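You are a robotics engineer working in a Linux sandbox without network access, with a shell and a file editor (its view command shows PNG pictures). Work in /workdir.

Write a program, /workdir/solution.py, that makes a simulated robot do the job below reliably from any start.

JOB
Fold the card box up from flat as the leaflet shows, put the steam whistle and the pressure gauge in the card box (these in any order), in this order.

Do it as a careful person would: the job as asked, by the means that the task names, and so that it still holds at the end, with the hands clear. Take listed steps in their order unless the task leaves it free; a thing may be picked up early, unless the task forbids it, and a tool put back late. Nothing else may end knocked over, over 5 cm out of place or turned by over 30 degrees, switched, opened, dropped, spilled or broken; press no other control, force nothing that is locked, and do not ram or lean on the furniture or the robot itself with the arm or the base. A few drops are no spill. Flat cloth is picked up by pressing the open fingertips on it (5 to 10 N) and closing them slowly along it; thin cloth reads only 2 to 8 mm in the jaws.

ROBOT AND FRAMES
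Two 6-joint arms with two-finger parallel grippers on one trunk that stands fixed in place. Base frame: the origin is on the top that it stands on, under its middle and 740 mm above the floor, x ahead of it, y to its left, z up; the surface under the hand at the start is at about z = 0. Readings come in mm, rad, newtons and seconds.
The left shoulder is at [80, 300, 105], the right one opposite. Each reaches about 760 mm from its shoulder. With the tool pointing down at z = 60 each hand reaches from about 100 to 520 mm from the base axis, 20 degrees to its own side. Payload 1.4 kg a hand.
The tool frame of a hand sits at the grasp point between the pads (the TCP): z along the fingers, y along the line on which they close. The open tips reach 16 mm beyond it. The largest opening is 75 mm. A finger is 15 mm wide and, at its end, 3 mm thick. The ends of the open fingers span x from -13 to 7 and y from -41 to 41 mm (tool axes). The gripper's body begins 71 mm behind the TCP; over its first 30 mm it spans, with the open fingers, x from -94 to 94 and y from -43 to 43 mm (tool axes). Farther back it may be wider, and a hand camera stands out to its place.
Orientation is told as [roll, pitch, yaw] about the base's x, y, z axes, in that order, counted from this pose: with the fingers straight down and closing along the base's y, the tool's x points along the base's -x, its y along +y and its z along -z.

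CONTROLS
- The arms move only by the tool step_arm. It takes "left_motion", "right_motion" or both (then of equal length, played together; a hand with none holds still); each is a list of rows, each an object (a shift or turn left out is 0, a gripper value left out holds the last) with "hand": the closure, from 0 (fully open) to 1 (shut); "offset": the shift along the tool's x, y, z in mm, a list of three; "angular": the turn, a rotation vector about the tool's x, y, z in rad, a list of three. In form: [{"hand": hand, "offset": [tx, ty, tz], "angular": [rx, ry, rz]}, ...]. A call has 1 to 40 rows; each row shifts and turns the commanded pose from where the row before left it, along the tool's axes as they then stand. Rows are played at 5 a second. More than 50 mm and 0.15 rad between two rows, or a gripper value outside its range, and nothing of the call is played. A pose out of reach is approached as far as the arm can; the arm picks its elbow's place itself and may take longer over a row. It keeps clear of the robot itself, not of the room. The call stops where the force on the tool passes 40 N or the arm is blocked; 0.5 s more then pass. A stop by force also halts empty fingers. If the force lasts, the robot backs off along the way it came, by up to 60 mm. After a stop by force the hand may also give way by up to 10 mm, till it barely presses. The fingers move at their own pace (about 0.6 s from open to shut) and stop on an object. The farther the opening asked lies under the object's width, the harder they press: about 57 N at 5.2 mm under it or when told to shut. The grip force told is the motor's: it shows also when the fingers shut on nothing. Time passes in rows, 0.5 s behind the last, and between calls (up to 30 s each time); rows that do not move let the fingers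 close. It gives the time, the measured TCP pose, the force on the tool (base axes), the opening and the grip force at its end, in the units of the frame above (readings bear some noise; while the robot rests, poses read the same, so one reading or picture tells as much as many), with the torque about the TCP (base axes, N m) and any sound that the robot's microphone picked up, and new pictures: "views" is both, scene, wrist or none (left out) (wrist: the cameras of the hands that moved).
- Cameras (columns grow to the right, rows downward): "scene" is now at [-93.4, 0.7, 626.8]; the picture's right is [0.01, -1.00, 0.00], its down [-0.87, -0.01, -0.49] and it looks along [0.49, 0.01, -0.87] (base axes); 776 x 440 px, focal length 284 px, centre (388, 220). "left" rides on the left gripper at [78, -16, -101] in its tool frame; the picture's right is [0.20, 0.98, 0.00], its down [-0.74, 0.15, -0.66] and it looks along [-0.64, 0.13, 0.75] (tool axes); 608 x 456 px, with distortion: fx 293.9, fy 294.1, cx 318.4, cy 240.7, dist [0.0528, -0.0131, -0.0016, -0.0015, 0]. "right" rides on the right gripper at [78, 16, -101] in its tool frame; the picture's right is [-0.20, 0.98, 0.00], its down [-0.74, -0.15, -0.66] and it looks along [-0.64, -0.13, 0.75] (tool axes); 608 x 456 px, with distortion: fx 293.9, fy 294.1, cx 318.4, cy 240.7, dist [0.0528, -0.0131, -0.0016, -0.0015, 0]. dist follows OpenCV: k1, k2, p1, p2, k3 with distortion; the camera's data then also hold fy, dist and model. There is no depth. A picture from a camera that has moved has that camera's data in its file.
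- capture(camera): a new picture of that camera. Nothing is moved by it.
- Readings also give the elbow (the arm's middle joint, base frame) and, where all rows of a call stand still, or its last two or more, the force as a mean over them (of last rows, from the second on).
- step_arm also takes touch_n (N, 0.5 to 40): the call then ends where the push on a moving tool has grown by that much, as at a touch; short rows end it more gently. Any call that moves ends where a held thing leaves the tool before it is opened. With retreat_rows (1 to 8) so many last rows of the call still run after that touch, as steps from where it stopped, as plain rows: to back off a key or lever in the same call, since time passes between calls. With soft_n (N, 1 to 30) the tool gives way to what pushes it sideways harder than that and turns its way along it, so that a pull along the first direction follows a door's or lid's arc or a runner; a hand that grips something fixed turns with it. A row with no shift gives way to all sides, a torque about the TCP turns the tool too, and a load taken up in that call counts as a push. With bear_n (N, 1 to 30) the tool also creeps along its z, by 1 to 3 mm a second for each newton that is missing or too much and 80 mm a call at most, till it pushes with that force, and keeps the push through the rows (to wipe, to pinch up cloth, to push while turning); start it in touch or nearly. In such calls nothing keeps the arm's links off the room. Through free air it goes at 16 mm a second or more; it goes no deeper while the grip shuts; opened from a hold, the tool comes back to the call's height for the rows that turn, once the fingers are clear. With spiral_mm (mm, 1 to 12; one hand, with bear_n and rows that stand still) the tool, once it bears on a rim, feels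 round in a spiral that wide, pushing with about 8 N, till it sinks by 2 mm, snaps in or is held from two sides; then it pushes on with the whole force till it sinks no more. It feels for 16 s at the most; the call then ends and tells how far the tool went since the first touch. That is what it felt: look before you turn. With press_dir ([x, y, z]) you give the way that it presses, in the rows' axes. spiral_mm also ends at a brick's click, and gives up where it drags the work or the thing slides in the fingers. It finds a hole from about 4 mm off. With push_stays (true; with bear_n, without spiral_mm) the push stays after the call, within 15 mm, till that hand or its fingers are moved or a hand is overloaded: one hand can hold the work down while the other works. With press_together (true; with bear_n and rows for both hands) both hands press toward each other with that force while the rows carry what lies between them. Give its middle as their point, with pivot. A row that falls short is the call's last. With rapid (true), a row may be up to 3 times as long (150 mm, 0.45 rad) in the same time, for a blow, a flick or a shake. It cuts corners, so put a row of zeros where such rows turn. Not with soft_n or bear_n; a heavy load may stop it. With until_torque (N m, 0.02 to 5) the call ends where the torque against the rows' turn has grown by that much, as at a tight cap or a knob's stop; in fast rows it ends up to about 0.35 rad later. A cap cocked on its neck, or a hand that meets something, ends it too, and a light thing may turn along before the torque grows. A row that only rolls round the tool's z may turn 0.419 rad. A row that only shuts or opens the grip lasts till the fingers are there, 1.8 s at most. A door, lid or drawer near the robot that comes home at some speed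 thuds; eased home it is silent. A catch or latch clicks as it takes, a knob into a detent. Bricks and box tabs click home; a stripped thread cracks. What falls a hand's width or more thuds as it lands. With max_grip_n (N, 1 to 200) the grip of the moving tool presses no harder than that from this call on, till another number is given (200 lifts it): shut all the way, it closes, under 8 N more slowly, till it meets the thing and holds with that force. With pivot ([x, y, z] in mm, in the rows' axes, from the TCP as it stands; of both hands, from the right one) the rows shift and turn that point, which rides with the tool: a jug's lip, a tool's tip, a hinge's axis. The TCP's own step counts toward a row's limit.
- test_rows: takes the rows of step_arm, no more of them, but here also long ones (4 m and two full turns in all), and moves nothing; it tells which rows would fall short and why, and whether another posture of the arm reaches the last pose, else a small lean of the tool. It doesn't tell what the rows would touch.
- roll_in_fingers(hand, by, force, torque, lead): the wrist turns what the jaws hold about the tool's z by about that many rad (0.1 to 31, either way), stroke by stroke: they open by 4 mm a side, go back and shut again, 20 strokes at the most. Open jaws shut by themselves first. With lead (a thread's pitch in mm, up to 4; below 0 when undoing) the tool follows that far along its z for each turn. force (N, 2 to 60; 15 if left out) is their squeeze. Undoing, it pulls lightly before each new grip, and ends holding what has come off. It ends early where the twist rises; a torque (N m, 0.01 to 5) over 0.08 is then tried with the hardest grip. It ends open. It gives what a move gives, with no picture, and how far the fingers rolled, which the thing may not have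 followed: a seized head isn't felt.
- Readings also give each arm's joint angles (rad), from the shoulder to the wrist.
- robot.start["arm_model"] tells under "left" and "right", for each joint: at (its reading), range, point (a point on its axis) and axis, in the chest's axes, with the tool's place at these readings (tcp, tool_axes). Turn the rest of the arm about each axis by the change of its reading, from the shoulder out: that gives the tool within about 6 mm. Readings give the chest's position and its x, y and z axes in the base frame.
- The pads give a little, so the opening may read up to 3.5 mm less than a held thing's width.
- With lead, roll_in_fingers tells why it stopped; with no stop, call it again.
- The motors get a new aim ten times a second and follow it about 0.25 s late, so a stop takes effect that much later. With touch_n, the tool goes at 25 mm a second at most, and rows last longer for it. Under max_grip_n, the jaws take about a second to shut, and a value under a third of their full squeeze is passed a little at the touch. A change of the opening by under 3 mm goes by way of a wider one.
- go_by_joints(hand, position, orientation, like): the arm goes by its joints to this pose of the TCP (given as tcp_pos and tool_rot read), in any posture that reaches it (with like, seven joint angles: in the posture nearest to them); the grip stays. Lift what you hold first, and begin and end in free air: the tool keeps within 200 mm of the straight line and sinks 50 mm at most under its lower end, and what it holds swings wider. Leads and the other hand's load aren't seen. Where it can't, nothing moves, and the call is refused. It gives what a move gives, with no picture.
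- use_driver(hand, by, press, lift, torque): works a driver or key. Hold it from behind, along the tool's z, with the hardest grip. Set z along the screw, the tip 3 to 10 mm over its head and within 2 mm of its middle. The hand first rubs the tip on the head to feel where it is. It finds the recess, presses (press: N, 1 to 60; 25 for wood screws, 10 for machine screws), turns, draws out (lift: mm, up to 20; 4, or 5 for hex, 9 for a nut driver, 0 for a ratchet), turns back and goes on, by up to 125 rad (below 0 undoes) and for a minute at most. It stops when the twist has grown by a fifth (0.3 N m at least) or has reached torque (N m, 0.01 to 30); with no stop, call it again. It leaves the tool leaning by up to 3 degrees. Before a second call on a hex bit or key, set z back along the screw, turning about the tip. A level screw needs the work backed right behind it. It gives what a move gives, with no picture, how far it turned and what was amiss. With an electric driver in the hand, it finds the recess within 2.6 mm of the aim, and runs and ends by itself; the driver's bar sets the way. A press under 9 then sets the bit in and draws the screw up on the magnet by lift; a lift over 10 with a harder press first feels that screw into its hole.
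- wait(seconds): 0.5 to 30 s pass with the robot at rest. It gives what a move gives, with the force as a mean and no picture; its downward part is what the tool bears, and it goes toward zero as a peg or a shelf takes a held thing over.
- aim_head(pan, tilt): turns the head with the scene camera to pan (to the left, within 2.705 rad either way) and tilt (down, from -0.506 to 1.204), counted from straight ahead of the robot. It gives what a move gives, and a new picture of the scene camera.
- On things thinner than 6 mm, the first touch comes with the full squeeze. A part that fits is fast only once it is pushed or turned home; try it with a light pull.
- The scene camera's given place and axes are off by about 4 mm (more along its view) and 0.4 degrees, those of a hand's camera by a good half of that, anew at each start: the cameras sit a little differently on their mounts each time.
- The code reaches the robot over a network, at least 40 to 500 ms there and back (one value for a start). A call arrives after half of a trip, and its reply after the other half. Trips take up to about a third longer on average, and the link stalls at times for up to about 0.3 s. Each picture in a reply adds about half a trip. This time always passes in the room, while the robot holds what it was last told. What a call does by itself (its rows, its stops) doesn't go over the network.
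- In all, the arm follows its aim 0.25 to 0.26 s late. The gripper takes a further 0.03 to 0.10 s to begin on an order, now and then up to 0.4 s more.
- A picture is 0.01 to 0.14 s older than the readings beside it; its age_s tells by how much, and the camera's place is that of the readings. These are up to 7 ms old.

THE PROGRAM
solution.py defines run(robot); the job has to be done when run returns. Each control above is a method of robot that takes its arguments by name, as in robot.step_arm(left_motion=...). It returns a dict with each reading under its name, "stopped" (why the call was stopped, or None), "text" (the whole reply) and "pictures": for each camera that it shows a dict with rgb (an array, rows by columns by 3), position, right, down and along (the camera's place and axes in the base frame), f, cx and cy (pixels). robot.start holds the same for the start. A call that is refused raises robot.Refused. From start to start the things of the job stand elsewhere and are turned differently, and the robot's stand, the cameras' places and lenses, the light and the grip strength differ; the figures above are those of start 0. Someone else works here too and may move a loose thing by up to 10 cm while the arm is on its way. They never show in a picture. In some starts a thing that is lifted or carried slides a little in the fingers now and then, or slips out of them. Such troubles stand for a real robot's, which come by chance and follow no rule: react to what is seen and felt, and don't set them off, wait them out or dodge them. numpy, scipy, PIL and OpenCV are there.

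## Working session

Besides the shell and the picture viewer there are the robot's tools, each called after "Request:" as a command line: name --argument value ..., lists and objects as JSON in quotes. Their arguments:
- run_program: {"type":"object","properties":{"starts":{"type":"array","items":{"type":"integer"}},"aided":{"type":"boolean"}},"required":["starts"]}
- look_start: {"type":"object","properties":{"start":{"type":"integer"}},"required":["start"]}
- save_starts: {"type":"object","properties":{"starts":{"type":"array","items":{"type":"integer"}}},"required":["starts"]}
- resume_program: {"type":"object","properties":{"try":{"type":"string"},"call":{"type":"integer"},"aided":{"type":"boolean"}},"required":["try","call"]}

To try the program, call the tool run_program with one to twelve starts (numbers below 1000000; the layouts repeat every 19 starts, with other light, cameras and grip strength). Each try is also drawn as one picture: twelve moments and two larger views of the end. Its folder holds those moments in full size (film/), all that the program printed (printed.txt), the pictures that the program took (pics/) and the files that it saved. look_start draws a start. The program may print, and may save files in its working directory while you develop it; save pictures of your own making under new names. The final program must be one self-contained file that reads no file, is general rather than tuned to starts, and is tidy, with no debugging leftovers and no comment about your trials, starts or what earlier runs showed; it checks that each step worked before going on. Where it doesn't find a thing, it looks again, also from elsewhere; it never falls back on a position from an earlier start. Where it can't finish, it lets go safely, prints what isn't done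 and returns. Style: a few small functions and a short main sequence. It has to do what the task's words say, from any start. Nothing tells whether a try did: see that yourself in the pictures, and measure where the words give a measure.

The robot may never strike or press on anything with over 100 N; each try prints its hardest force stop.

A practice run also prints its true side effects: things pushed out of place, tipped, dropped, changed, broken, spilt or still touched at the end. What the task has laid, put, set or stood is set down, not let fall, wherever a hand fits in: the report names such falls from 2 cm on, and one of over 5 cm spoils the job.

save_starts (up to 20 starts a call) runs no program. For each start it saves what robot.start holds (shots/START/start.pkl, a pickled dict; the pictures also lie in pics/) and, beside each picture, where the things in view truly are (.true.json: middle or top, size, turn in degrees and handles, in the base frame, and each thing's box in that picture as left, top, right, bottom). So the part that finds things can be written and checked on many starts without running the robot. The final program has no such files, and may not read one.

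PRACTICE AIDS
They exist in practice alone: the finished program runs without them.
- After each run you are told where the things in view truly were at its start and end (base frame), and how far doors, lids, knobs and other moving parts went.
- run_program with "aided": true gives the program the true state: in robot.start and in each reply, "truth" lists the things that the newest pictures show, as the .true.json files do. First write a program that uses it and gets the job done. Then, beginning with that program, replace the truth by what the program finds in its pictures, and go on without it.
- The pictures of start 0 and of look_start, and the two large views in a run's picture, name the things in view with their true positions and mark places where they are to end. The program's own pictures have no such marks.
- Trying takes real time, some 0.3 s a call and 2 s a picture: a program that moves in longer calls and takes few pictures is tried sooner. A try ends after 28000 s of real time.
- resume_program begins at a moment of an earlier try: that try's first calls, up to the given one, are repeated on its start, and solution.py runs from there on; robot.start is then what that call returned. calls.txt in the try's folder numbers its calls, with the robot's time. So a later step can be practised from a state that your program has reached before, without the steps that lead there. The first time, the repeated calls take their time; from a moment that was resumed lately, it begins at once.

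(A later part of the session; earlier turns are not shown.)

Request:
run_program --starts '[57,58,59,60,61,62,63,64,65,66,67,68]' --aided true

```text
start 57: the program ran to its end; ended at 726 s after 431 calls; force stops 0; side effects: none; picture: runs/051_start57/film.png
truly, at the start (base frame, mm): card box middle [286.0, -50.0, 2.0], turned -73.0 degrees; steam whistle middle [429.0, 269.0, 14.0], turned 179.0 degrees; card box inside top [290.0, -49.0, 3.0], turned -73.0 degrees; pressure gauge middle [302.0, -314.0, 12.0], turned -52.0 degrees; card box right inner wall middle [335.0, -214.0, 2.0], turned to 0.0 degrees (shut 90.0, open 0.0); card box right wall top middle [327.0, -189.0, 2.0], turned to 0.0 degrees (shut 90.0, open 0.0); card box right outer wall middle [319.0, -162.0, 2.0], turned to 0.0 degrees (shut 90.0, open 0.0); card box right back ear middle [400.0, -138.0, 2.0], turned to 0.0 degrees (shut 90.0, open 0.0); card box right front ear middle [238.0, -186.0, 2.0], turned to 0.0 degrees (shut 90.0, open 0.0); card box left back ear middle [333.0, 86.0, 2.0], turned to 0.0 degrees (shut 90.0, open 0.0); card box left inner wall middle [237.0, 115.0, 2.0], turned to 0.0 degrees (shut 90.0, open 0.0); card box left wall top middle [244.0, 89.0, 2.0], turned to 0.0 degrees (shut 90.0, open 0.0); card box back wall middle [368.0, -25.0, 2.0], turned to 0.0 degrees (shut 90.0, open 0.0); card box left outer wall middle [252.0, 63.0, 2.0], turned to 0.0 degrees (shut 90.0, open 0.0); card box front wall middle [204.0, -74.0, 2.0], turned to 0.0 degrees (shut 90.0, open 0.0); box leaflet middle [605.0, 37.0, 133.0], turned -88.0 degrees
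truly, at the end (base frame, mm): card box middle [249.0, -9.0, 1.0], turned -93.0 degrees; steam whistle middle [225.0, -3.0, 17.0], turned -1.0 degrees; card box inside top [253.0, -9.0, 3.0], turned -93.0 degrees; pressure gauge middle [269.0, -18.0, 14.0], turned -24.0 degrees; card box right wall top middle [245.0, -99.0, 49.0], turned to 92.4 degrees (shut 90.0, open 0.0); card box left wall top middle [254.0, 81.0, 49.0], turned to 89.7 degrees (shut 90.0, open 0.0); card box right outer wall middle [245.0, -102.0, 26.0], turned to 89.4 degrees (shut 90.0, open 0.0); card box left outer wall middle [254.0, 85.0, 26.0], turned to 89.4 degrees (shut 90.0, open 0.0); card box right inner wall middle [245.0, -95.0, 26.0], turned to 86.8 degrees (shut 90.0, open 0.0); card box left inner wall middle [254.0, 77.0, 26.0], turned to 89.5 degrees (shut 90.0, open 0.0); card box right front ear middle [211.0, -97.0, 24.0], turned to 89.5 degrees (shut 90.0, open 0.0); card box back wall middle [311.0, -12.0, 26.0], turned to 89.8 degrees (shut 90.0, open 0.0); card box front wall middle [188.0, -6.0, 26.0], turned to 90.9 degrees (shut 90.0, open 0.0); box leaflet middle [605.0, 37.0, 133.0], turned -88.0 degrees
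truly, parts that move: card box right inner wall turns from 90 (shut) to 0 (open) degrees: 0 at the start, -0.3 to 110.8 on the way, 86.8 at the end; card box right wall top turns from 90 (shut) to 0 (open) degrees: 0 at the start, -0.4 to 98.6 on the way, 92.4 at the end; card box right outer wall turns from 90 (shut) to 0 (open) degrees: 0 at the start, -0.2 to 90.6 on the way, 89.4 at the end; card box right back ear turns from 90 (shut) to 0 (open) degrees: 0 at the start, -78.9 to 158.4 on the way, 89.5 at the end; card box right front ear turns from 90 (shut) to 0 (open) degrees: 0 at the start, -78.9 to 163.6 on the way, 89.5 at the end; card box left back ear turns from 90 (shut) to 0 (open) degrees: 0 at the start, -78.9 to 159.7 on the way, 89.5 at the end; card box left inner wall turns from 90 (shut) to 0 (open) degrees: 0 at the start, 0 to 109.6 on the way, 89.5 at the end; card box left wall top turns from 90 (shut) to 0 (open) degrees: 0 at the start, -0.6 to 98.6 on the way, 89.7 at the end

start 58: the program ran to its end; ended at 857 s after 480 calls; force stops 0; side effects: none; picture: runs/051_start58/film.png
truly, at the start (base frame, mm): card box middle [372.0, -99.0, 2.0], turned -112.0 degrees; steam whistle middle [199.0, 165.0, 14.0], turned 126.0 degrees; card box inside top [376.0, -101.0, 3.0], turned -112.0 degrees; pressure gauge middle [307.0, -394.0, 12.0], turned 142.0 degrees; card box right back ear middle [407.0, -239.0, 2.0], turned to 0.0 degrees (shut 90.0, open 0.0); card box right inner wall middle [308.0, -259.0, 2.0], turned to 0.0 degrees (shut 90.0, open 0.0); card box right wall top middle [318.0, -234.0, 2.0], turned to 0.0 degrees (shut 90.0, open 0.0); card box right outer wall middle [328.0, -208.0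, 2.0], turned to 0.0 degrees (shut 90.0, open 0.0); card box back wall middle [452.0, -131.0, 2.0], turned to -0.0 degrees (shut 90.0, open 0.0); card box right front ear middle [250.0, -176.0, 2.0], turned to 0.0 degrees (shut 90.0, open 0.0); card box left inner wall middle [436.0, 60.0, 2.0], turned to 0.0 degrees (shut 90.0, open 0.0); card box front wall middle [293.0, -67.0, 2.0], turned to 0.0 degrees (shut 90.0, open 0.0); card box left wall top middle [426.0, 35.0, 2.0], turned to 0.0 degrees (shut 90.0, open 0.0); card box left front ear middle [337.0, 41.0, 2.0], turned to 0.0 degrees (shut 90.0, open 0.0); box leaflet middle [609.0, -69.0, 133.0], turned -95.0 degrees; card box left outer wall middle [416.0, 10.0, 2.0], turned to 0.0 degrees (shut 90.0, open 0.0)
truly, at the end (base frame, mm): card box middle [267.0, 2.0, 1.0], turned -91.0 degrees; steam whistle middle [292.0, 4.0, 17.0], turned -2.0 degrees; card box inside top [271.0, 2.0, 3.0], turned -91.0 degrees; pressure gauge middle [250.0, 11.0, 14.0], turned 158.0 degrees; card box left wall top middle [269.0, 92.0, 49.0], turned to 93.3 degrees (shut 90.0, open 0.0); card box left outer wall middle [269.0, 96.0, 26.0], turned to 89.4 degrees (shut 90.0, open 0.0); card box right wall top middle [265.0, -88.0, 49.0], turned to 93.3 degrees (shut 90.0, open 0.0); card box left back ear middle [303.0, 91.0, 24.0], turned to 89.5 degrees (shut 90.0, open 0.0); card box left inner wall middle [269.0, 88.0, 25.0], turned to 85.9 degrees (shut 90.0, open 0.0); card box right back ear middle [300.0, -89.0, 24.0], turned to 89.5 degrees (shut 90.0, open 0.0); card box right outer wall middle [265.0, -92.0, 26.0], turned to 89.4 degrees (shut 90.0, open 0.0); card box right inner wall middle [265.0, -84.0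, 25.0], turned to 85.9 degrees (shut 90.0, open 0.0); card box back wall middle [328.0, 1.0, 26.0], turned to 90.4 degrees (shut 90.0, open 0.0); card box front wall middle [206.0, 3.0, 26.0], turned to 90.2 degrees (shut 90.0, open 0.0); box leaflet middle [609.0, -69.0, 133.0], turned -95.0 degrees
truly, parts that move: card box right back ear turns from 90 (shut) to 0 (open) degrees: 0 at the start, -77.7 to 158.5 on the way, 89.5 at the end; card box right inner wall turns from 90 (shut) to 0 (open) degrees: 0 at the start, 0 to 110.5 on the way, 85.9 at the end; card box right wall top turns from 90 (shut) to 0 (open) degrees: 0 at the start, -0.4 to 98.5 on the way, 93.3 at the end; card box right outer wall turns from 90 (shut) to 0 (open) degrees: 0 at the start, -0.1 to 90.6 on the way, 89.4 at the end; card box back wall turns from 90 (shut) to 0 (open) degrees: -0 at the start, -0 to 160.8 on the way, 90.4 at the end; card box right front ear turns from 90 (shut) to 0 (open) degrees: 0 at the start, -78.8 to 160.1 on the way, 89.5 at the end; card box left inner wall turns from 90 (shut) to 0 (open) degrees: 0 at the start, 0 to 110.7 on the way, 85.9 at the end; card box front wall turns from 90 (shut) to 0 (open) degrees: 0 at the start, 0 to 161 on the way, 90.2 at the end

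start 59: the program ran to its end; ended at 866 s after 431 calls; force stops 0; side effects: none; picture: runs/051_start59/film.png
truly, at the start (base frame, mm): card box middle [336.0, -112.0, 2.0], turned 111.0 degrees; steam whistle middle [310.0, 263.0, 14.0], turned 117.0 degrees; card box inside top [333.0, -114.0, 3.0], turned 111.0 degrees; pressure gauge middle [421.0, -334.0, 12.0], turned -8.0 degrees; card box left inner wall middle [398.0, -272.0, 2.0], turned to 0.0 degrees (shut 90.0, open 0.0); card box left wall top middle [389.0, -247.0, 2.0], turned to 0.0 degrees (shut 90.0, open 0.0); card box left outer wall middle [379.0, -222.0, 2.0], turned to 0.0 degrees (shut 90.0, open 0.0); card box left back ear middle [300.0, -252.0, 2.0], turned to 0.0 degrees (shut 90.0, open 0.0); card box left front ear middle [457.0, -191.0, 2.0], turned to 0.0 degrees (shut 90.0, open 0.0); card box back wall middle [256.0, -143.0, 2.0], turned to 0.0 degrees (shut 90.0, open 0.0); card box front wall middle [416.0, -81.0, 2.0], turned to 0.0 degrees (shut 90.0, open 0.0); card box right front ear middle [373.0, 27.0, 2.0], turned to 0.0 degrees (shut 90.0, open 0.0); card box right inner wall middle [274.0, 48.0, 2.0], turned to 0.0 degrees (shut 90.0, open 0.0); box leaflet middle [608.0, -60.0, 133.0], turned -85.0 degrees; card box right wall top middle [284.0, 23.0, 2.0], turned to 0.0 degrees (shut 90.0, open 0.0); card box right outer wall middle [294.0, -3.0, 2.0], turned to 0.0 degrees (shut 90.0, open 0.0)
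truly, at the end (base frame, mm): card box middle [265.0, -13.0, 1.0], turned 90.0 degrees; steam whistle middle [240.0, -12.0, 17.0], turned 1.0 degrees; card box inside top [261.0, -13.0, 3.0], turned 90.0 degrees; pressure gauge middle [288.0, -18.0, 14.0], turned -26.0 degrees; card box left wall top middle [265.0, -103.0, 49.0], turned to 89.6 degrees (shut 90.0, open 0.0); card box left outer wall middle [265.0, -106.0, 26.0], turned to 89.4 degrees (shut 90.0, open 0.0); card box left inner wall middle [265.0, -99.0, 26.0], turned to 89.6 degrees (shut 90.0, open 0.0); card box right wall top middle [265.0, 77.0, 49.0], turned to 93.2 degrees (shut 90.0, open 0.0); card box left back ear middle [231.0, -103.0, 24.0], turned to 89.5 degrees (shut 90.0, open 0.0); card box right outer wall middle [265.0, 81.0, 26.0], turned to 89.4 degrees (shut 90.0, open 0.0); card box right inner wall middle [265.0, 74.0, 26.0], turned to 86.0 degrees (shut 90.0, open 0.0); card box front wall middle [327.0, -13.0, 26.0], turned to 89.5 degrees (shut 90.0, open 0.0); card box back wall middle [204.0, -13.0, 26.0], turned to 90.8 degrees (shut 90.0, open 0.0); box leaflet middle [608.0, -60.0, 133.0], turned -85.0 degrees
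truly, parts that move: card box left inner wall turns from 90 (shut) to 0 (open) degrees: 0 at the start, -0.1 to 110.5 on the way, 89.6 at the end; card box left wall top turns from 90 (shut) to 0 (open) degrees: 0 at the start, -0.2 to 98.8 on the way, 89.6 at the end; card box left outer wall turns from 90 (shut) to 0 (open) degrees: 0 at the start, -0.1 to 90.6 on the way, 89.4 at the end; card box left back ear turns from 90 (shut) to 0 (open) degrees: 0 at the start, -78 to 164.7 on the way, 89.5 at the end; card box left front ear turns from 90 (shut) to 0 (open) degrees: 0 at the start, -78.1 to 165.4 on the way, 89.5 at the end; card box back wall turns from 90 (shut) to 0 (open) degrees: 0 at the start, 0 to 160.9 on the way, 90.8 at the end; card box front wall turns from 90 (shut) to 0 (open) degrees: 0 at the start, 0 to 160.9 on the way, 89.5 at the end; card box right front ear turns from 90 (shut) to 0 (open) degrees: 0 at the start, -78.1 to 167.2 on the way, 89.5 at the end

start 60: the program ran to its end; ended at 905 s after 593 calls; force stops 2, the hardest at 40 N; side effects: none; picture: runs/051_start60/film.png
truly, at the start (base frame, mm): card box middle [313.0, 13.0, 2.0], turned 117.0 degrees; steam whistle middle [263.0, 331.0, 14.0], turned -137.0 degrees; card box inside top [310.0, 11.0, 3.0], turned 117.0 degrees; pressure gauge middle [306.0, -239.0, 12.0], turned 147.0 degrees; card box right front ear middle [336.0, 155.0, 2.0], turned to 0.0 degrees (shut 90.0, open 0.0); card box left inner wall middle [391.0, -140.0, 2.0], turned to 0.0 degrees (shut 90.0, open 0.0); card box left wall top middle [379.0, -116.0, 2.0], turned to 0.0 degrees (shut 90.0, open 0.0); card box left back ear middle [291.0, -129.0,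 2.0], turned to 0.0 degrees (shut 90.0, open 0.0); card box right inner wall middle [236.0, 166.0, 2.0], turned to 0.0 degrees (shut 90.0, open 0.0); card box left outer wall middle [366.0, -92.0, 2.0], turned to 0.0 degrees (shut 90.0, open 0.0); card box right wall top middle [248.0, 142.0, 2.0], turned to 0.0 degrees (shut 90.0, open 0.0); card box right outer wall middle [260.0, 118.0, 2.0], turned to 0.0 degrees (shut 90.0, open 0.0); card box front wall middle [390.0, 52.0, 2.0], turned to 0.0 degrees (shut 90.0, open 0.0); card box left front ear middle [441.0, -53.0, 2.0], turned to 0.0 degrees (shut 90.0, open 0.0); box leaflet middle [590.0, 96.0, 133.0], turned -87.0 degrees; card box right back ear middle [185.0, 79.0, 2.0], turned to 0.0 degrees (shut 90.0, open 0.0)
truly, at the end (base frame, mm): card box middle [258.0, -6.0, 1.0], turned 89.0 degrees; steam whistle middle [232.0, -16.0, 17.0], turned 179.0 degrees; card box inside top [254.0, -6.0, 3.0], turned 89.0 degrees; pressure gauge middle [284.0, 5.0, 14.0], turned 159.0 degrees; card box left wall top middle [256.0, -97.0, 49.0], turned to 93.5 degrees (shut 90.0, open 0.0); card box right wall top middle [260.0, 84.0, 49.0], turned to 93.4 degrees (shut 90.0, open 0.0); card box left outer wall middle [256.0, -100.0, 26.0], turned to 89.4 degrees (shut 90.0, open 0.0); card box right outer wall middle [260.0, 87.0, 26.0], turned to 89.4 degrees (shut 90.0, open 0.0); card box left inner wall middle [256.0, -93.0, 25.0], turned to 85.7 degrees (shut 90.0, open 0.0); card box right inner wall middle [260.0, 80.0, 25.0], turned to 85.8 degrees (shut 90.0, open 0.0); card box left back ear middle [221.0, -96.0, 24.0], turned to 89.5 degrees (shut 90.0, open 0.0); card box front wall middle [319.0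, -8.0, 26.0], turned to 90.3 degrees (shut 90.0, open 0.0); card box back wall middle [196.0, -5.0, 26.0], turned to 89.4 degrees (shut 90.0, open 0.0); box leaflet middle [590.0, 96.0, 133.0], turned -87.0 degrees
truly, parts that move: card box right front ear turns from 90 (shut) to 0 (open) degrees: 0 at the start, -78.2 to 163.6 on the way, 89.5 at the end; card box left inner wall turns from 90 (shut) to 0 (open) degrees: 0 at the start, 0 to 109 on the way, 85.7 at the end; card box left wall top turns from 90 (shut) to 0 (open) degrees: 0 at the start, -0.6 to 98.7 on the way, 93.5 at the end; card box left back ear turns from 90 (shut) to 0 (open) degrees: 0 at the start, -71.5 to 163.2 on the way, 89.5 at the end; card box right inner wall turns from 90 (shut) to 0 (open) degrees: 0 at the start, -0.4 to 110.4 on the way, 85.8 at the end; card box left outer wall turns from 90 (shut) to 0 (open) degrees: 0 at the start, -0.2 to 90.6 on the way, 89.4 at the end; card box right wall top turns from 90 (shut) to 0 (open) degrees: 0 at the start, 0 to 98.6 on the way, 93.4 at the end; card box right outer wall turns from 90 (shut) to 0 (open) degrees: 0 at the start, -0.2 to 91.3 on the way, 89.4 at the end

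start 61: the program ran to its end; ended at 914 s after 685 calls; force stops 1, the hardest at 40 N; side effects: none; picture: runs/051_start61/film.png
truly, at the start (base frame, mm): card box middle [265.0, -60.0, 2.0], turned -18.0 degrees; steam whistle middle [350.0, 212.0, 14.0], turned -61.0 degrees; card box inside top [267.0, -57.0, 3.0], turned -18.0 degrees; pressure gauge middle [383.0, -317.0, 12.0], turned 111.0 degrees; card box right front ear middle [351.0, -176.0, 2.0], turned to 0.0 degrees (shut 90.0, open 0.0); card box right inner wall middle [429.0, -113.0, 2.0], turned to 0.0 degrees (shut 90.0, open 0.0); card box right wall top middle [403.0, -105.0, 2.0], turned to 0.0 degrees (shut 90.0, open 0.0); card box right outer wall middle [377.0, -96.0, 2.0], turned to 0.0 degrees (shut 90.0, open 0.0); card box front wall middle [239.0, -142.0, 2.0], turned to 0.0 degrees (shut 90.0, open 0.0); card box right back ear middle [402.0, -16.0, 2.0], turned to 0.0 degrees (shut 90.0, open 0.0); box leaflet middle [568.0, -34.0, 133.0], turned -88.0 degrees; card box back wall middle [292.0, 21.0, 2.0], turned to 0.0 degrees (shut 90.0, open 0.0); card box left back ear middle [180.0, 56.0, 2.0], turned to 0.0 degrees (shut 90.0, open 0.0); card box left front ear middle [128.0, -105.0, 2.0], turned to 0.0 degrees (shut 90.0, open 0.0); card box left outer wall middle [154.0, -24.0, 2.0], turned to 0.0 degrees (shut 90.0, open 0.0); card box left wall top middle [128.0, -16.0, 2.0], turned to 0.0 degrees (shut 90.0, open 0.0)
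truly, at the end (base frame, mm): card box middle [256.0, -12.0, 2.0], turned -89.0 degrees; steam whistle middle [315.0, 336.0, 14.0], turned -91.0 degrees; card box inside top [260.0, -12.0, 3.0], turned -89.0 degrees; pressure gauge middle [383.0, -317.0, 12.0], turned 111.0 degrees; card box right inner wall middle [261.0, -183.0, 2.0], turned to 0.0 degrees (shut 90.0, open 0.0); card box left inner wall middle [252.0, 160.0, 2.0], turned to 0.0 degrees (shut 90.0, open 0.0); card box right wall top middle [260.0, -157.0, 2.0], turned to 0.1 degrees (shut 90.0, open 0.0); card box left wall top middle [252.0, 133.0, 2.0], turned to 0.2 degrees (shut 90.0, open 0.0); card box left back ear middle [332.0, 101.0, 24.0], turned to -38.9 degrees (shut 90.0, open 0.0); card box right outer wall middle [259.0, -129.0, 2.0], turned to 0.0 degrees (shut 90.0, open 0.0); card box left outer wall middle [253.0, 106.0, 2.0], turned to 0.1 degrees (shut 90.0, open 0.0); card box right back ear middle [337.0, -121.0, 24.0], turned to -38.9 degrees (shut 90.0, open 0.0); card box right front ear middle [188.0, -129.0, 24.0], turned to -19.7 degrees (shut 90.0, open 0.0); card box left front ear middle [182.0, 102.0, 24.0], turned to -19.7 degrees (shut 90.0, open 0.0); card box back wall middle [318.0, -10.0, 26.0], turned to 89.6 degrees (shut 90.0, open 0.0); card box front wall middle [194.0, -13.0, 26.0], turned to 88.9 degrees (shut 90.0, open 0.0)
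truly, parts that move: card box right front ear turns from 90 (shut) to 0 (open) degrees: 0 at the start, -38.8 to 0.7 on the way, -19.7 at the end; card box right inner wall turns from 90 (shut) to 0 (open) degrees: 0 at the start, 0 to 0.1 on the way, 0 at the end; card box right wall top turns from 90 (shut) to 0 (open) degrees: 0 at the start, 0 to 0.3 on the way, 0.1 at the end; card box right outer wall turns from 90 (shut) to 0 (open) degrees: 0 at the start, 0 to 1 on the way, 0 at the end; card box front wall turns from 90 (shut) to 0 (open) degrees: 0 at the start, 0 to 149 on the way, 88.9 at the end; card box right back ear turns from 90 (shut) to 0 (open) degrees: 0 at the start, -78.4 to 0.5 on the way, -38.9 at the end; card box back wall turns from 90 (shut) to 0 (open) degrees: 0 at the start, -0.1 to 161 on the way, 89.6 at the end; card box left back ear turns from 90 (shut) to 0 (open) degrees: 0 at the start, -78.4 to 0.6 on the way, -38.9 at the end
Stopped: a long wall would not fold. Not done: folding the box, putting the whistle and the gauge in

start 62: the program ran to its end; ended at 914 s after 443 calls; force stops 0; side effects: none; picture: runs/051_start62/film.png
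truly, at the start (base frame, mm): card box middle [319.0, 90.0, 2.0], turned -61.0 degrees; steam whistle middle [224.0, 328.0, 14.0], turned 126.0 degrees; card box inside top [322.0, 92.0, 3.0], turned -61.0 degrees; pressure gauge middle [380.0, -356.0, 12.0], turned -128.0 degrees; card box left back ear middle [336.0, 233.0, 2.0], turned to 0.0 degrees (shut 90.0, open 0.0); card box back wall middle [394.0, 132.0, 2.0], turned to 0.0 degrees (shut 90.0, open 0.0); card box left wall top middle [249.0, 217.0, 2.0], turned to 0.0 degrees (shut 90.0, open 0.0); card box left outer wall middle [262.0, 193.0, 2.0], turned to 0.0 degrees (shut 90.0, open 0.0); card box left inner wall middle [236.0, 241.0, 2.0], turned to 0.0 degrees (shut 90.0, open 0.0); card box right inner wall middle [401.0, -60.0, 2.0], turned to 0.0 degrees (shut 90.0, open 0.0); card box left front ear middle [188.0, 152.0, 2.0], turned to 0.0 degrees (shut 90.0, open 0.0); card box right wall top middle [389.0, -37.0, 2.0], turned to 0.0 degrees (shut 90.0, open 0.0); card box right front ear middle [301.0, -53.0, 2.0], turned to 0.0 degrees (shut 90.0, open 0.0); card box right back ear middle [449.0, 29.0, 2.0], turned to 0.0 degrees (shut 90.0, open 0.0); card box right outer wall middle [375.0, -13.0, 2.0], turned to 0.0 degrees (shut 90.0, open 0.0); card box front wall middle [244.0, 49.0, 2.0], turned to 0.0 degrees (shut 90.0, open 0.0)
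truly, at the end (base frame, mm): card box middle [244.0, 2.0, 1.0], turned -85.0 degrees; steam whistle middle [217.0, 5.0, 17.0], turned 5.0 degrees; card box inside top [248.0, 2.0, 3.0], turned -85.0 degrees; pressure gauge middle [270.0, -5.0, 14.0], turned 32.0 degrees; card box right wall top middle [252.0, -88.0, 49.0], turned to 93.3 degrees (shut 90.0, open 0.0); card box left wall top middle [237.0, 92.0, 49.0], turned to 93.3 degrees (shut 90.0, open 0.0); card box right outer wall middle [252.0, -92.0, 26.0], turned to 89.4 degrees (shut 90.0, open 0.0); card box left outer wall middle [237.0, 95.0, 26.0], turned to 89.4 degrees (shut 90.0, open 0.0); card box right inner wall middle [251.0, -84.0, 25.0], turned to 85.8 degrees (shut 90.0, open 0.0); card box left inner wall middle [237.0, 88.0, 25.0], turned to 85.9 degrees (shut 90.0, open 0.0); card box back wall middle [305.0, 7.0, 26.0], turned to 91.4 degrees (shut 90.0, open 0.0); card box front wall middle [183.0, -3.0, 26.0], turned to 90.7 degrees (shut 90.0, open 0.0); box leaflet middle [582.0, 9.0, 133.0], turned -79.0 degrees; brass bonnet middle [205.0, 705.0, 39.0], turned 90.0 degrees
truly, parts that move: card box left back ear turns from 90 (shut) to 0 (open) degrees: 0 at the start, -78.8 to 161.8 on the way, 89.5 at the end; card box back wall turns from 90 (shut) to 0 (open) degrees: 0 at the start, 0 to 161.1 on the way, 91.4 at the end; card box left wall top turns from 90 (shut) to 0 (open) degrees: 0 at the start, -0.4 to 95 on the way, 93.3 at the end; card box left outer wall turns from 90 (shut) to 0 (open) degrees: 0 at the start, -0.2 to 90.7 on the way, 89.4 at the end; card box left inner wall turns from 90 (shut) to 0 (open) degrees: 0 at the start, 0 to 110 on the way,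 85.9 at the end; card box right inner wall turns from 90 (shut) to 0 (open) degrees: 0 at the start, 0 to 110.6 on the way, 85.8 at the end; card box left front ear turns from 90 (shut) to 0 (open) degrees: 0 at the start, -78.9 to 169.5 on the way, 89.5 at the end; card box right wall top turns from 90 (shut) to 0 (open) degrees: 0 at the start, -0.6 to 98.5 on the way, 93.3 at the end

start 63: the program ran to its end; ended at 926 s after 575 calls; force stops 0; side effects: none; picture: runs/051_start63/film.png
truly, at the start (base frame, mm): card box middle [282.0, 194.0, 2.0], turned 120.0 degrees; steam whistle middle [164.0, 412.0, 14.0], turned 78.0 degrees; card box inside top [279.0, 192.0, 3.0], turned 120.0 degrees; pressure gauge middle [277.0, -83.0, 12.0], turned -44.0 degrees; brass bonnet middle [205.0, 905.0, 39.0], turned 90.0 degrees; card box right inner wall middle [196.0, 342.0, 2.0], turned to 0.0 degrees (shut 90.0, open 0.0); card box right front ear middle [297.0, 337.0, 2.0], turned to 0.0 degrees (shut 90.0, open 0.0); card box right wall top middle [210.0, 319.0, 2.0], turned to 0.0 degrees (shut 90.0, open 0.0); card box right outer wall middle [223.0, 295.0, 2.0], turned to 0.0 degrees (shut 90.0, open 0.0); card box left inner wall middle [368.0, 45.0, 2.0], turned to 0.0 degrees (shut 90.0, open 0.0); card box left wall top middle [355.0, 68.0, 2.0], turned to 0.0 degrees (shut 90.0, open 0.0); card box left back ear middle [268.0, 50.0, 2.0], turned to 0.0 degrees (shut 90.0, open 0.0); card box right back ear middle [151.0, 253.0, 2.0], turned to 0.0 degrees (shut 90.0, open 0.0); card box left outer wall middle [341.0, 92.0, 2.0], turned to 0.0 degrees (shut 90.0, open 0.0); card box front wall middle [356.0, 237.0,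 2.0], turned to 0.0 degrees (shut 90.0, open 0.0); box leaflet middle [594.0, 107.0, 133.0], turned -88.0 degrees
truly, at the end (base frame, mm): card box middle [266.0, 1.0, 1.0], turned 91.0 degrees; steam whistle middle [294.0, 5.0, 17.0], turned 1.0 degrees; card box inside top [262.0, 1.0, 3.0], turned 91.0 degrees; pressure gauge middle [237.0, -6.0, 14.0], turned -25.0 degrees; card box right wall top middle [264.0, 91.0, 50.0], turned to 88.1 degrees (shut 90.0, open 0.0); card box left wall top middle [268.0, -89.0, 49.0], turned to 93.4 degrees (shut 90.0, open 0.0); card box right outer wall middle [264.0, 95.0, 26.0], turned to 89.4 degrees (shut 90.0, open 0.0); card box right front ear middle [299.0, 92.0, 24.0], turned to 89.5 degrees (shut 90.0, open 0.0); card box left outer wall middle [268.0, -92.0, 26.0], turned to 89.4 degrees (shut 90.0, open 0.0); card box right inner wall middle [265.0, 88.0, 26.0], turned to 91.1 degrees (shut 90.0, open 0.0); card box left inner wall middle [268.0, -85.0, 25.0], turned to 85.7 degrees (shut 90.0, open 0.0); card box right back ear middle [229.0, 91.0, 25.0], turned to 89.5 degrees (shut 90.0, open 0.0); card box front wall middle [328.0, 2.0, 26.0], turned to 90.1 degrees (shut 90.0, open 0.0); card box back wall middle [204.0, 0.0, 26.0], turned to 88.8 degrees (shut 90.0, open 0.0); box leaflet middle [594.0, 107.0, 133.0], turned -88.0 degrees
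truly, parts that move: card box right inner wall turns from 90 (shut) to 0 (open) degrees: 0 at the start, 0 to 110.8 on the way, 91.1 at the end; card box right front ear turns from 90 (shut) to 0 (open) degrees: 0 at the start, -78.4 to 167 on the way, 89.5 at the end; card box right wall top turns from 90 (shut) to 0 (open) degrees: 0 at the start, 0 to 98.5 on the way, 88.1 at the end; card box right outer wall turns from 90 (shut) to 0 (open) degrees: 0 at the start, -0.2 to 92.7 on the way, 89.4 at the end; card box left inner wall turns from 90 (shut) to 0 (open) degrees: 0 at the start, -0.7 to 111.4 on the way, 85.7 at the end; card box left wall top turns from 90 (shut) to 0 (open) degrees: 0 at the start, 0 to 97.6 on the way, 93.4 at the end; card box left back ear turns from 90 (shut) to 0 (open) degrees: 0 at the start, -58.5 to 164 on the way, 89.5 at the end; card box right back ear turns from 90 (shut) to 0 (open) degrees: 0 at the start, -58.5 to 165.3 on the way, 89.5 at the end

start 64: the program ran to its end; ended at 790 s after 482 calls; force stops 0; side effects: none; picture: runs/051_start64/film.png
truly, at the start (base frame, mm): card box middle [302.0, 149.0, 2.0], turned 120.0 degrees; steam whistle middle [466.0, 448.0, 14.0], turned -116.0 degrees; card box inside top [298.0, 147.0, 3.0], turned 120.0 degrees; pressure gauge middle [217.0, -71.0, 12.0], turned 55.0 degrees; card box right front ear middle [316.0, 293.0, 2.0], turned to 0.0 degrees (shut 90.0, open 0.0); card box front wall middle [376.0, 192.0, 2.0], turned to 0.0 degrees (shut 90.0, open 0.0); card box right outer wall middle [243.0, 251.0, 2.0], turned to 0.0 degrees (shut 90.0, open 0.0); card box right wall top middle [229.0, 274.0, 2.0], turned to 0.0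 degrees (shut 90.0, open 0.0); card box right inner wall middle [215.0, 298.0, 2.0], turned to 0.0 degrees (shut 90.0, open 0.0); card box left front ear middle [434.0, 91.0, 2.0], turned to 0.0 degrees (shut 90.0, open 0.0); card box right back ear middle [170.0, 208.0, 2.0], turned to 0.0 degrees (shut 90.0, open 0.0); card box left outer wall middle [361.0, 48.0, 2.0], turned to 0.0 degrees (shut 90.0, open 0.0); box leaflet middle [618.0, 121.0, 133.0], turned -93.0 degrees; card box back wall middle [228.0, 106.0, 2.0], turned to 0.0 degrees (shut 90.0, open 0.0); card box left wall top middle [375.0, 24.0, 2.0], turned to 0.0 degrees (shut 90.0, open 0.0); card box left inner wall middle [388.0, 1.0, 2.0], turned to 0.0 degrees (shut 90.0, open 0.0)
truly, at the end (base frame, mm): card box middle [256.0, 3.0, 1.0], turned 90.0 degrees; steam whistle middle [230.0, 5.0, 17.0], turned 179.0 degrees; card box inside top [252.0, 3.0, 3.0], turned 90.0 degrees; pressure gauge middle [274.0, 13.0, 14.0], turned -157.0 degrees; card box left wall top middle [256.0, -87.0, 50.0], turned to 88.5 degrees (shut 90.0, open 0.0); card box right wall top middle [256.0, 94.0, 49.0], turned to 90.4 degrees (shut 90.0, open 0.0); card box left outer wall middle [256.0, -90.0, 26.0], turned to 89.4 degrees (shut 90.0, open 0.0); card box right outer wall middle [256.0, 97.0, 26.0], turned to 89.4 degrees (shut 90.0, open 0.0); card box left inner wall middle [256.0, -83.0, 26.0], turned to 90.7 degrees (shut 90.0, open 0.0); card box right inner wall middle [256.0, 90.0, 26.0], turned to 88.7 degrees (shut 90.0, open 0.0); card box left back ear middle [221.0, -87.0, 25.0], turned to 89.5 degrees (shut 90.0, open 0.0); card box front wall middle [318.0, 3.0, 26.0], turned to 89.8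 degrees (shut 90.0, open 0.0); card box back wall middle [194.0, 3.0, 26.0], turned to 89.2 degrees (shut 90.0, open 0.0); box leaflet middle [618.0, 121.0, 133.0], turned -93.0 degrees
truly, parts that move: card box right front ear turns from 90 (shut) to 0 (open) degrees: 0 at the start, -78.4 to 163.6 on the way, 89.5 at the end; card box front wall turns from 90 (shut) to 0 (open) degrees: 0 at the start, 0 to 160.9 on the way, 89.8 at the end; card box right outer wall turns from 90 (shut) to 0 (open) degrees: 0 at the start, -0.2 to 92.2 on the way, 89.4 at the end; card box right wall top turns from 90 (shut) to 0 (open) degrees: 0 at the start, -0.2 to 99 on the way, 90.4 at the end; card box right inner wall turns from 90 (shut) to 0 (open) degrees: 0 at the start, -0.5 to 111.1 on the way, 88.7 at the end; card box left front ear turns from 90 (shut) to 0 (open) degrees: 0 at the start, -78.4 to 154.9 on the way, 89.5 at the end; card box right back ear turns from 90 (shut) to 0 (open) degrees: 0 at the start, -78.7 to 165.2 on the way, 89.5 at the end; card box left outer wall turns from 90 (shut) to 0 (open) degrees: 0 at the start, -0.1 to 90.6 on the way, 89.4 at the end

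start 65: the program ran to its end; ended at 847 s after 450 calls; force stops 0; side effects: none; picture: runs/051_start65/film.png
truly, at the start (base frame, mm): card box middle [213.0, -106.0, 2.0], turned -117.0 degrees; steam whistle middle [232.0, 162.0, 14.0], turned 166.0 degrees; card box inside top [216.0, -108.0, 3.0], turned -117.0 degrees; pressure gauge middle [388.0, -283.0, 12.0], turned 112.0 degrees; card box right back ear middle [236.0, -248.0, 2.0], turned to 0.0 degrees (shut 90.0, open 0.0); card box back wall middle [289.0, -144.0, 2.0], turned to 0.0 degrees (shut 90.0, open 0.0); card box right outer wall middle [160.0, -211.0, 2.0], turned to 0.0 degrees (shut 90.0, open 0.0); card box right wall top middle [148.0, -235.0, 2.0], turned to 0.0 degrees (shut 90.0, open 0.0); card box left back ear middle [340.0, -39.0, 2.0], turned to 0.0 degrees (shut 90.0, open 0.0); card box right inner wall middle [136.0, -259.0, 2.0], turned to 0.0 degrees (shut 90.0, open 0.0); card box left inner wall middle [290.0, 48.0, 2.0], turned to 0.0 degrees (shut 90.0, open 0.0); card box left wall top middle [278.0, 24.0, 2.0], turned to 0.0 degrees (shut 90.0, open 0.0); box leaflet middle [578.0, 8.0, 133.0], turned -90.0 degrees; card box left outer wall middle [265.0, -1.0, 2.0], turned to 0.0 degrees (shut 90.0, open 0.0); card box left front ear middle [190.0, 36.0, 2.0], turned to 0.0 degrees (shut 90.0, open 0.0); card box right front ear middle [85.0, -172.0, 2.0], turned to 0.0 degrees (shut 90.0, open 0.0)
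truly, at the end (base frame, mm): card box middle [266.0, -11.0, 1.0], turned -95.0 degrees; steam whistle middle [240.0, -8.0, 17.0], turned 176.0 degrees; card box inside top [270.0, -11.0, 3.0], turned -95.0 degrees; pressure gauge middle [294.0, -2.0, 14.0], turned 153.0 degrees; card box right wall top middle [257.0, -101.0, 50.0], turned to 88.4 degrees (shut 90.0, open 0.0); card box right outer wall middle [257.0, -104.0, 26.0], turned to 89.4 degrees (shut 90.0, open 0.0); card box right inner wall middle [258.0, -97.0, 26.0], turned to 90.7 degrees (shut 90.0, open 0.0); card box left wall top middle [274.0, 79.0, 49.0], turned to 93.3 degrees (shut 90.0, open 0.0); card box right front ear middle [223.0, -97.0, 24.0], turned to 89.5 degrees (shut 90.0, open 0.0); card box left outer wall middle [274.0, 82.0, 26.0], turned to 89.4 degrees (shut 90.0, open 0.0); card box left back ear middle [308.0, 76.0, 24.0], turned to 89.5 degrees (shut 90.0, open 0.0); card box left inner wall middle [274.0, 75.0, 25.0], turned to 85.8 degrees (shut 90.0, open 0.0); card box back wall middle [327.0, -16.0, 26.0], turned to 90.5 degrees (shut 90.0, open 0.0); card box front wall middle [205.0, -5.0, 26.0], turned to 90.5 degrees (shut 90.0, open 0.0); box leaflet middle [578.0, 8.0, 133.0], turned -90.0 degrees; brass bonnet middle [155.0, 705.0, 39.0], turned 90.0 degrees
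truly, parts that move: card box right back ear turns from 90 (shut) to 0 (open) degrees: 0 at the start, -78.5 to 164.1 on the way, 89.5 at the end; card box back wall turns from 90 (shut) to 0 (open) degrees: 0 at the start, 0 to 161 on the way, 90.5 at the end; card box right outer wall turns from 90 (shut) to 0 (open) degrees: 0 at the start, -0.2 to 90.6 on the way, 89.4 at the end; card box right wall top turns from 90 (shut) to 0 (open) degrees: 0 at the start, -0.3 to 98.6 on the way, 88.4 at the end; card box left back ear turns from 90 (shut) to 0 (open) degrees: 0 at the start, -78.5 to 164.1 on the way, 89.5 at the end; card box right inner wall turns from 90 (shut) to 0 (open) degrees: 0 at the start, -0.4 to 110.9 on the way, 90.7 at the end; card box left inner wall turns from 90 (shut) to 0 (open) degrees: 0 at the start, 0 to 110.7 on the way, 85.8 at the end; card box left wall top turns from 90 (shut) to 0 (open) degrees: 0 at the start, -0.3 to 98.6 on the way, 93.3 at the end

start 66: the program ran to its end; ended at 817 s after 413 calls; force stops 1, the hardest at 40 N; side effects: none; picture: runs/051_start66/film.png
truly, at the start (base frame, mm): card box middle [280.0, -25.0, 2.0], turned -89.0 degrees; steam whistle middle [399.0, 304.0, 14.0], turned 128.0 degrees; card box inside top [284.0, -25.0, 3.0], turned -89.0 degrees; pressure gauge middle [306.0, -299.0, 12.0], turned 131.0 degrees; card box right inner wall middle [284.0, -196.0, 2.0], turned to 0.0 degrees (shut 90.0, open 0.0); card box right back ear middle [367.0, -140.0, 2.0], turned to 0.0 degrees (shut 90.0, open 0.0); card box right wall top middle [283.0, -170.0, 2.0], turned to 0.0 degrees (shut 90.0, open 0.0); card box right outer wall middle [283.0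, -142.0, 2.0], turned to 0.0 degrees (shut 90.0, open 0.0); card box left inner wall middle [276.0, 147.0, 2.0], turned to 0.0 degrees (shut 90.0, open 0.0); card box left back ear middle [362.0, 94.0, 2.0], turned to 0.0 degrees (shut 90.0, open 0.0); card box left wall top middle [277.0, 120.0, 2.0], turned to 0.0 degrees (shut 90.0, open 0.0); box leaflet middle [498.0, -62.0, 133.0], turned -90.0 degrees; card box left outer wall middle [277.0, 93.0, 2.0], turned to 0.0 degrees (shut 90.0, open 0.0); card box right front ear middle [198.0, -143.0, 2.0], turned to 0.0 degrees (shut 90.0, open 0.0); card box back wall middle [366.0, -23.0, 2.0], turned to -0.0 degrees (shut 90.0, open 0.0); card box left front ear middle [193.0, 90.0, 2.0], turned to 0.0 degrees (shut 90.0, open 0.0)
truly, at the end (base frame, mm): card box middle [246.0, -5.0, 1.0], turned -94.0 degrees; steam whistle middle [210.0, 3.0, 17.0], turned -7.0 degrees; card box inside top [250.0, -5.0, 3.0], turned -94.0 degrees; pressure gauge middle [261.0, 5.0, 14.0], turned -153.0 degrees; card box right wall top middle [239.0, -95.0, 50.0], turned to 87.3 degrees (shut 90.0, open 0.0); card box right back ear middle [275.0, -97.0, 26.0], turned to 89.5 degrees (shut 90.0, open 0.0); card box left wall top middle [252.0, 85.0, 49.0], turned to 93.3 degrees (shut 90.0, open 0.0); card box right outer wall middle [239.0, -98.0, 26.0], turned to 89.4 degrees (shut 90.0, open 0.0); card box left outer wall middle [252.0, 88.0, 26.0], turned to 89.4 degrees (shut 90.0, open 0.0); card box right inner wall middle [240.0, -91.0, 26.0], turned to 91.9 degrees (shut 90.0, open 0.0); card box left inner wall middle [252.0, 81.0, 25.0], turned to 85.9 degrees (shut 90.0, open 0.0); card box right front ear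 middle [205.0, -92.0, 24.0], turned to 89.5 degrees (shut 90.0, open 0.0); box leaflet middle [498.0, -62.0, 133.0], turned -90.0 degrees; card box back wall middle [308.0, -9.0, 26.0], turned to 87.1 degrees (shut 90.0, open 0.0); card box front wall middle [185.0, -1.0, 26.0], turned to 90.8 degrees (shut 90.0, open 0.0)
truly, parts that move: card box right inner wall turns from 90 (shut) to 0 (open) degrees: 0 at the start, 0 to 111 on the way, 91.9 at the end; card box right back ear turns from 90 (shut) to 0 (open) degrees: 0 at the start, -72.8 to 160 on the way, 89.5 at the end; card box right wall top turns from 90 (shut) to 0 (open) degrees: 0 at the start, -0.4 to 98.7 on the way, 87.3 at the end; card box right outer wall turns from 90 (shut) to 0 (open) degrees: 0 at the start, -0.2 to 90.6 on the way, 89.4 at the end; card box left inner wall turns from 90 (shut) to 0 (open) degrees: 0 at the start, -0.2 to 111 on the way, 85.9 at the end; card box left back ear turns from 90 (shut) to 0 (open) degrees: 0 at the start, -72.8 to 166 on the way, 89.5 at the end; card box left wall top turns from 90 (shut) to 0 (open) degrees: 0 at the start, -0.2 to 98.8 on the way, 93.3 at the end; card box left outer wall turns from 90 (shut) to 0 (open) degrees: 0 at the start, -0.2 to 91.2 on the way, 89.4 at the end

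start 67: the program ran to its end; ended at 919 s after 521 calls; force stops 1, the hardest at 40 N; side effects: none; picture: runs/051_start67/film.png
truly, at the start (base frame, mm): card box middle [266.0, -48.0, 2.0], turned 77.0 degrees; steam whistle middle [401.0, 269.0, 14.0], turned 136.0 degrees; card box inside top [262.0, -47.0, 3.0], turned 77.0 degrees; pressure gauge middle [406.0, -393.0, 12.0], turned 114.0 degrees; card box left front ear middle [322.0, -181.0, 2.0], turned to 0.0 degrees (shut 90.0, open 0.0); card box left inner wall middle [227.0, -216.0, 2.0], turned to 0.0 degrees (shut 90.0, open 0.0); card box right inner wall middle [305.0, 119.0, 2.0], turned to 0.0 degrees (shut 90.0, open 0.0); card box left wall top middle [234.0, -189.0, 2.0], turned to 0.0 degrees (shut 90.0, open 0.0); card box left outer wall middle [240.0, -163.0, 2.0], turned to 0.0 degrees (shut 90.0, open 0.0); card box right wall top middle [299.0, 93.0, 2.0], turned to 0.0 degrees (shut 90.0, open 0.0); card box front wall middle [350.0, -68.0, 2.0], turned to 0.0 degrees (shut 90.0, open 0.0); card box right front ear middle [375.0, 47.0, 2.0], turned to 0.0 degrees (shut 90.0, open 0.0); card box right outer wall middle [293.0, 66.0, 2.0], turned to 0.0 degrees (shut 90.0, open 0.0); card box right back ear middle [210.0, 84.0, 2.0], turned to 0.0 degrees (shut 90.0, open 0.0); card box left back ear middle [158.0, -143.0, 2.0], turned to 0.0 degrees (shut 90.0, open 0.0); box leaflet middle [588.0, 1.0, 133.0], turned -91.0 degrees
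truly, at the end (base frame, mm): card box middle [271.0, -4.0, 1.0], turned 87.0 degrees; steam whistle middle [296.0, -4.0, 17.0], turned -3.0 degrees; card box inside top [267.0, -3.0, 3.0], turned 87.0 degrees; pressure gauge middle [248.0, 4.0, 14.0], turned 154.0 degrees; card box left wall top middle [267.0, -94.0, 50.0], turned to 89.4 degrees (shut 90.0, open 0.0); card box left front ear middle [301.0, -95.0, 24.0], turned to 89.5 degrees (shut 90.0, open 0.0); card box left outer wall middle [266.0, -97.0, 26.0], turned to 89.4 degrees (shut 90.0, open 0.0); card box left inner wall middle [267.0, -90.0, 26.0], turned to 89.7 degrees (shut 90.0, open 0.0); card box right wall top middle [275.0, 87.0, 49.0], turned to 93.3 degrees (shut 90.0, open 0.0); card box right outer wall middle [276.0, 90.0, 26.0], turned to 89.4 degrees (shut 90.0, open 0.0); card box right front ear middle [310.0, 85.0, 24.0], turned to 89.5 degrees (shut 90.0, open 0.0); card box right inner wall middle [275.0, 83.0, 25.0], turned to 85.8 degrees (shut 90.0, open 0.0); card box front wall middle [332.0, -7.0, 26.0], turned to 91.0 degrees (shut 90.0, open 0.0); card box back wall middle [210.0, -1.0, 26.0], turned to 91.1 degrees (shut 90.0, open 0.0); box leaflet middle [588.0, 1.0, 133.0], turned -91.0 degrees
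truly, parts that move: card box left front ear turns from 90 (shut) to 0 (open) degrees: 0 at the start, -77.3 to 166.4 on the way, 89.5 at the end; card box left inner wall turns from 90 (shut) to 0 (open) degrees: 0 at the start, -0.2 to 109.5 on the way, 89.7 at the end; card box right inner wall turns from 90 (shut) to 0 (open) degrees: 0 at the start, -0.3 to 109.8 on the way, 85.8 at the end; card box left wall top turns from 90 (shut) to 0 (open) degrees: 0 at the start, 0 to 98.6 on the way, 89.4 at the end; card box left outer wall turns from 90 (shut) to 0 (open) degrees: 0 at the start, -0.2 to 90.6 on the way, 89.4 at the end; card box right wall top turns from 90 (shut) to 0 (open) degrees: 0 at the start, -0.5 to 98.7 on the way, 93.3 at the end; card box front wall turns from 90 (shut) to 0 (open) degrees: 0 at the start, 0 to 160.7 on the way, 91 at the end; card box right front ear turns from 90 (shut) to 0 (open) degrees: 0 at the start, -77.3 to 167.8 on the way, 89.5 at the end

start 68: the program ran to its end; ended at 880 s after 472 calls; force stops 2, the hardest at 40 N; side effects: none; picture: runs/051_start68/film.png
truly, at the start (base frame, mm): card box middle [155.0, -22.0, 2.0], turned 88.0 degrees; steam whistle middle [284.0, -208.0, 14.0], turned 123.0 degrees; card box inside top [151.0, -22.0, 3.0], turned 88.0 degrees; pressure gauge middle [293.0, 293.0, 12.0], turned 81.0 degrees; card box left front ear middle [234.0, -143.0, 2.0], turned to 0.0 degrees (shut 90.0, open 0.0); card box right front ear middle [244.0, 91.0, 2.0], turned to 0.0 degrees (shut 90.0, open 0.0); card box left inner wall middle [148.0, -194.0, 2.0], turned to 0.0 degrees (shut 90.0, open 0.0); card box right inner wall middle [162.0, 149.0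, 2.0], turned to 0.0 degrees (shut 90.0, open 0.0); card box left wall top middle [149.0, -167.0, 2.0], turned to 0.0 degrees (shut 90.0, open 0.0); card box right wall top middle [161.0, 122.0, 2.0], turned to 0.0 degrees (shut 90.0, open 0.0); card box left outer wall middle [150.0, -140.0, 2.0], turned to 0.0 degrees (shut 90.0, open 0.0); card box right outer wall middle [160.0, 95.0, 2.0], turned to 0.0 degrees (shut 90.0, open 0.0); card box front wall middle [241.0, -26.0, 2.0], turned to 0.0 degrees (shut 90.0, open 0.0); card box left back ear middle [66.0, -136.0, 2.0], turned to 0.0 degrees (shut 90.0, open 0.0); card box right back ear middle [76.0, 98.0, 2.0], turned to 0.0 degrees (shut 90.0, open 0.0); card box back wall middle [69.0, -19.0, 2.0], turned to 0.0 degrees (shut 90.0, open 0.0)
truly, at the end (base frame, mm): card box middle [256.0, -4.0, 1.0], turned 91.0 degrees; steam whistle middle [231.0, -7.0, 17.0], turned -178.0 degrees; card box inside top [252.0, -4.0, 3.0], turned 91.0 degrees; pressure gauge middle [280.0, -7.0, 14.0], turned 22.0 degrees; card box left wall top middle [258.0, -94.0, 49.0], turned to 93.3 degrees (shut 90.0, open 0.0); card box right wall top middle [254.0, 86.0, 49.0], turned to 93.3 degrees (shut 90.0, open 0.0); card box left outer wall middle [258.0, -98.0, 26.0], turned to 89.4 degrees (shut 90.0, open 0.0); card box right outer wall middle [254.0, 89.0, 26.0], turned to 89.4 degrees (shut 90.0, open 0.0); card box right front ear middle [288.0, 87.0, 24.0], turned to 89.5 degrees (shut 90.0, open 0.0); card box left inner wall middle [258.0, -91.0, 25.0], turned to 85.9 degrees (shut 90.0, open 0.0); card box right inner wall middle [254.0, 82.0, 25.0], turned to 85.8 degrees (shut 90.0, open 0.0); card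 box front wall middle [317.0, -3.0, 26.0], turned to 91.0 degrees (shut 90.0, open 0.0); card box back wall middle [195.0, -6.0, 26.0], turned to 90.0 degrees (shut 90.0, open 0.0)
truly, parts that move: card box left front ear turns from 90 (shut) to 0 (open) degrees: 0 at the start, -78.3 to 162.8 on the way, 89.5 at the end; card box right front ear turns from 90 (shut) to 0 (open) degrees: 0 at the start, -78.3 to 161.1 on the way, 89.5 at the end; card box left inner wall turns from 90 (shut) to 0 (open) degrees: 0 at the start, 0 to 109.9 on the way, 85.9 at the end; card box right inner wall turns from 90 (shut) to 0 (open) degrees: 0 at the start, 0 to 111.1 on the way, 85.8 at the end; card box left wall top turns from 90 (shut) to 0 (open) degrees: 0 at the start, -0.2 to 98.8 on the way, 93.3 at the end; card box right wall top turns from 90 (shut) to 0 (open) degrees: 0 at the start, -1 to 99 on the way, 93.3 at the end; card box left outer wall turns from 90 (shut) to 0 (open) degrees: 0 at the start, -0.2 to 90.6 on the way, 89.4 at the end; card box right outer wall turns from 90 (shut) to 0 (open) degrees: 0 at the start, -0.2 to 91.2 on the way, 89.4 at the end
```

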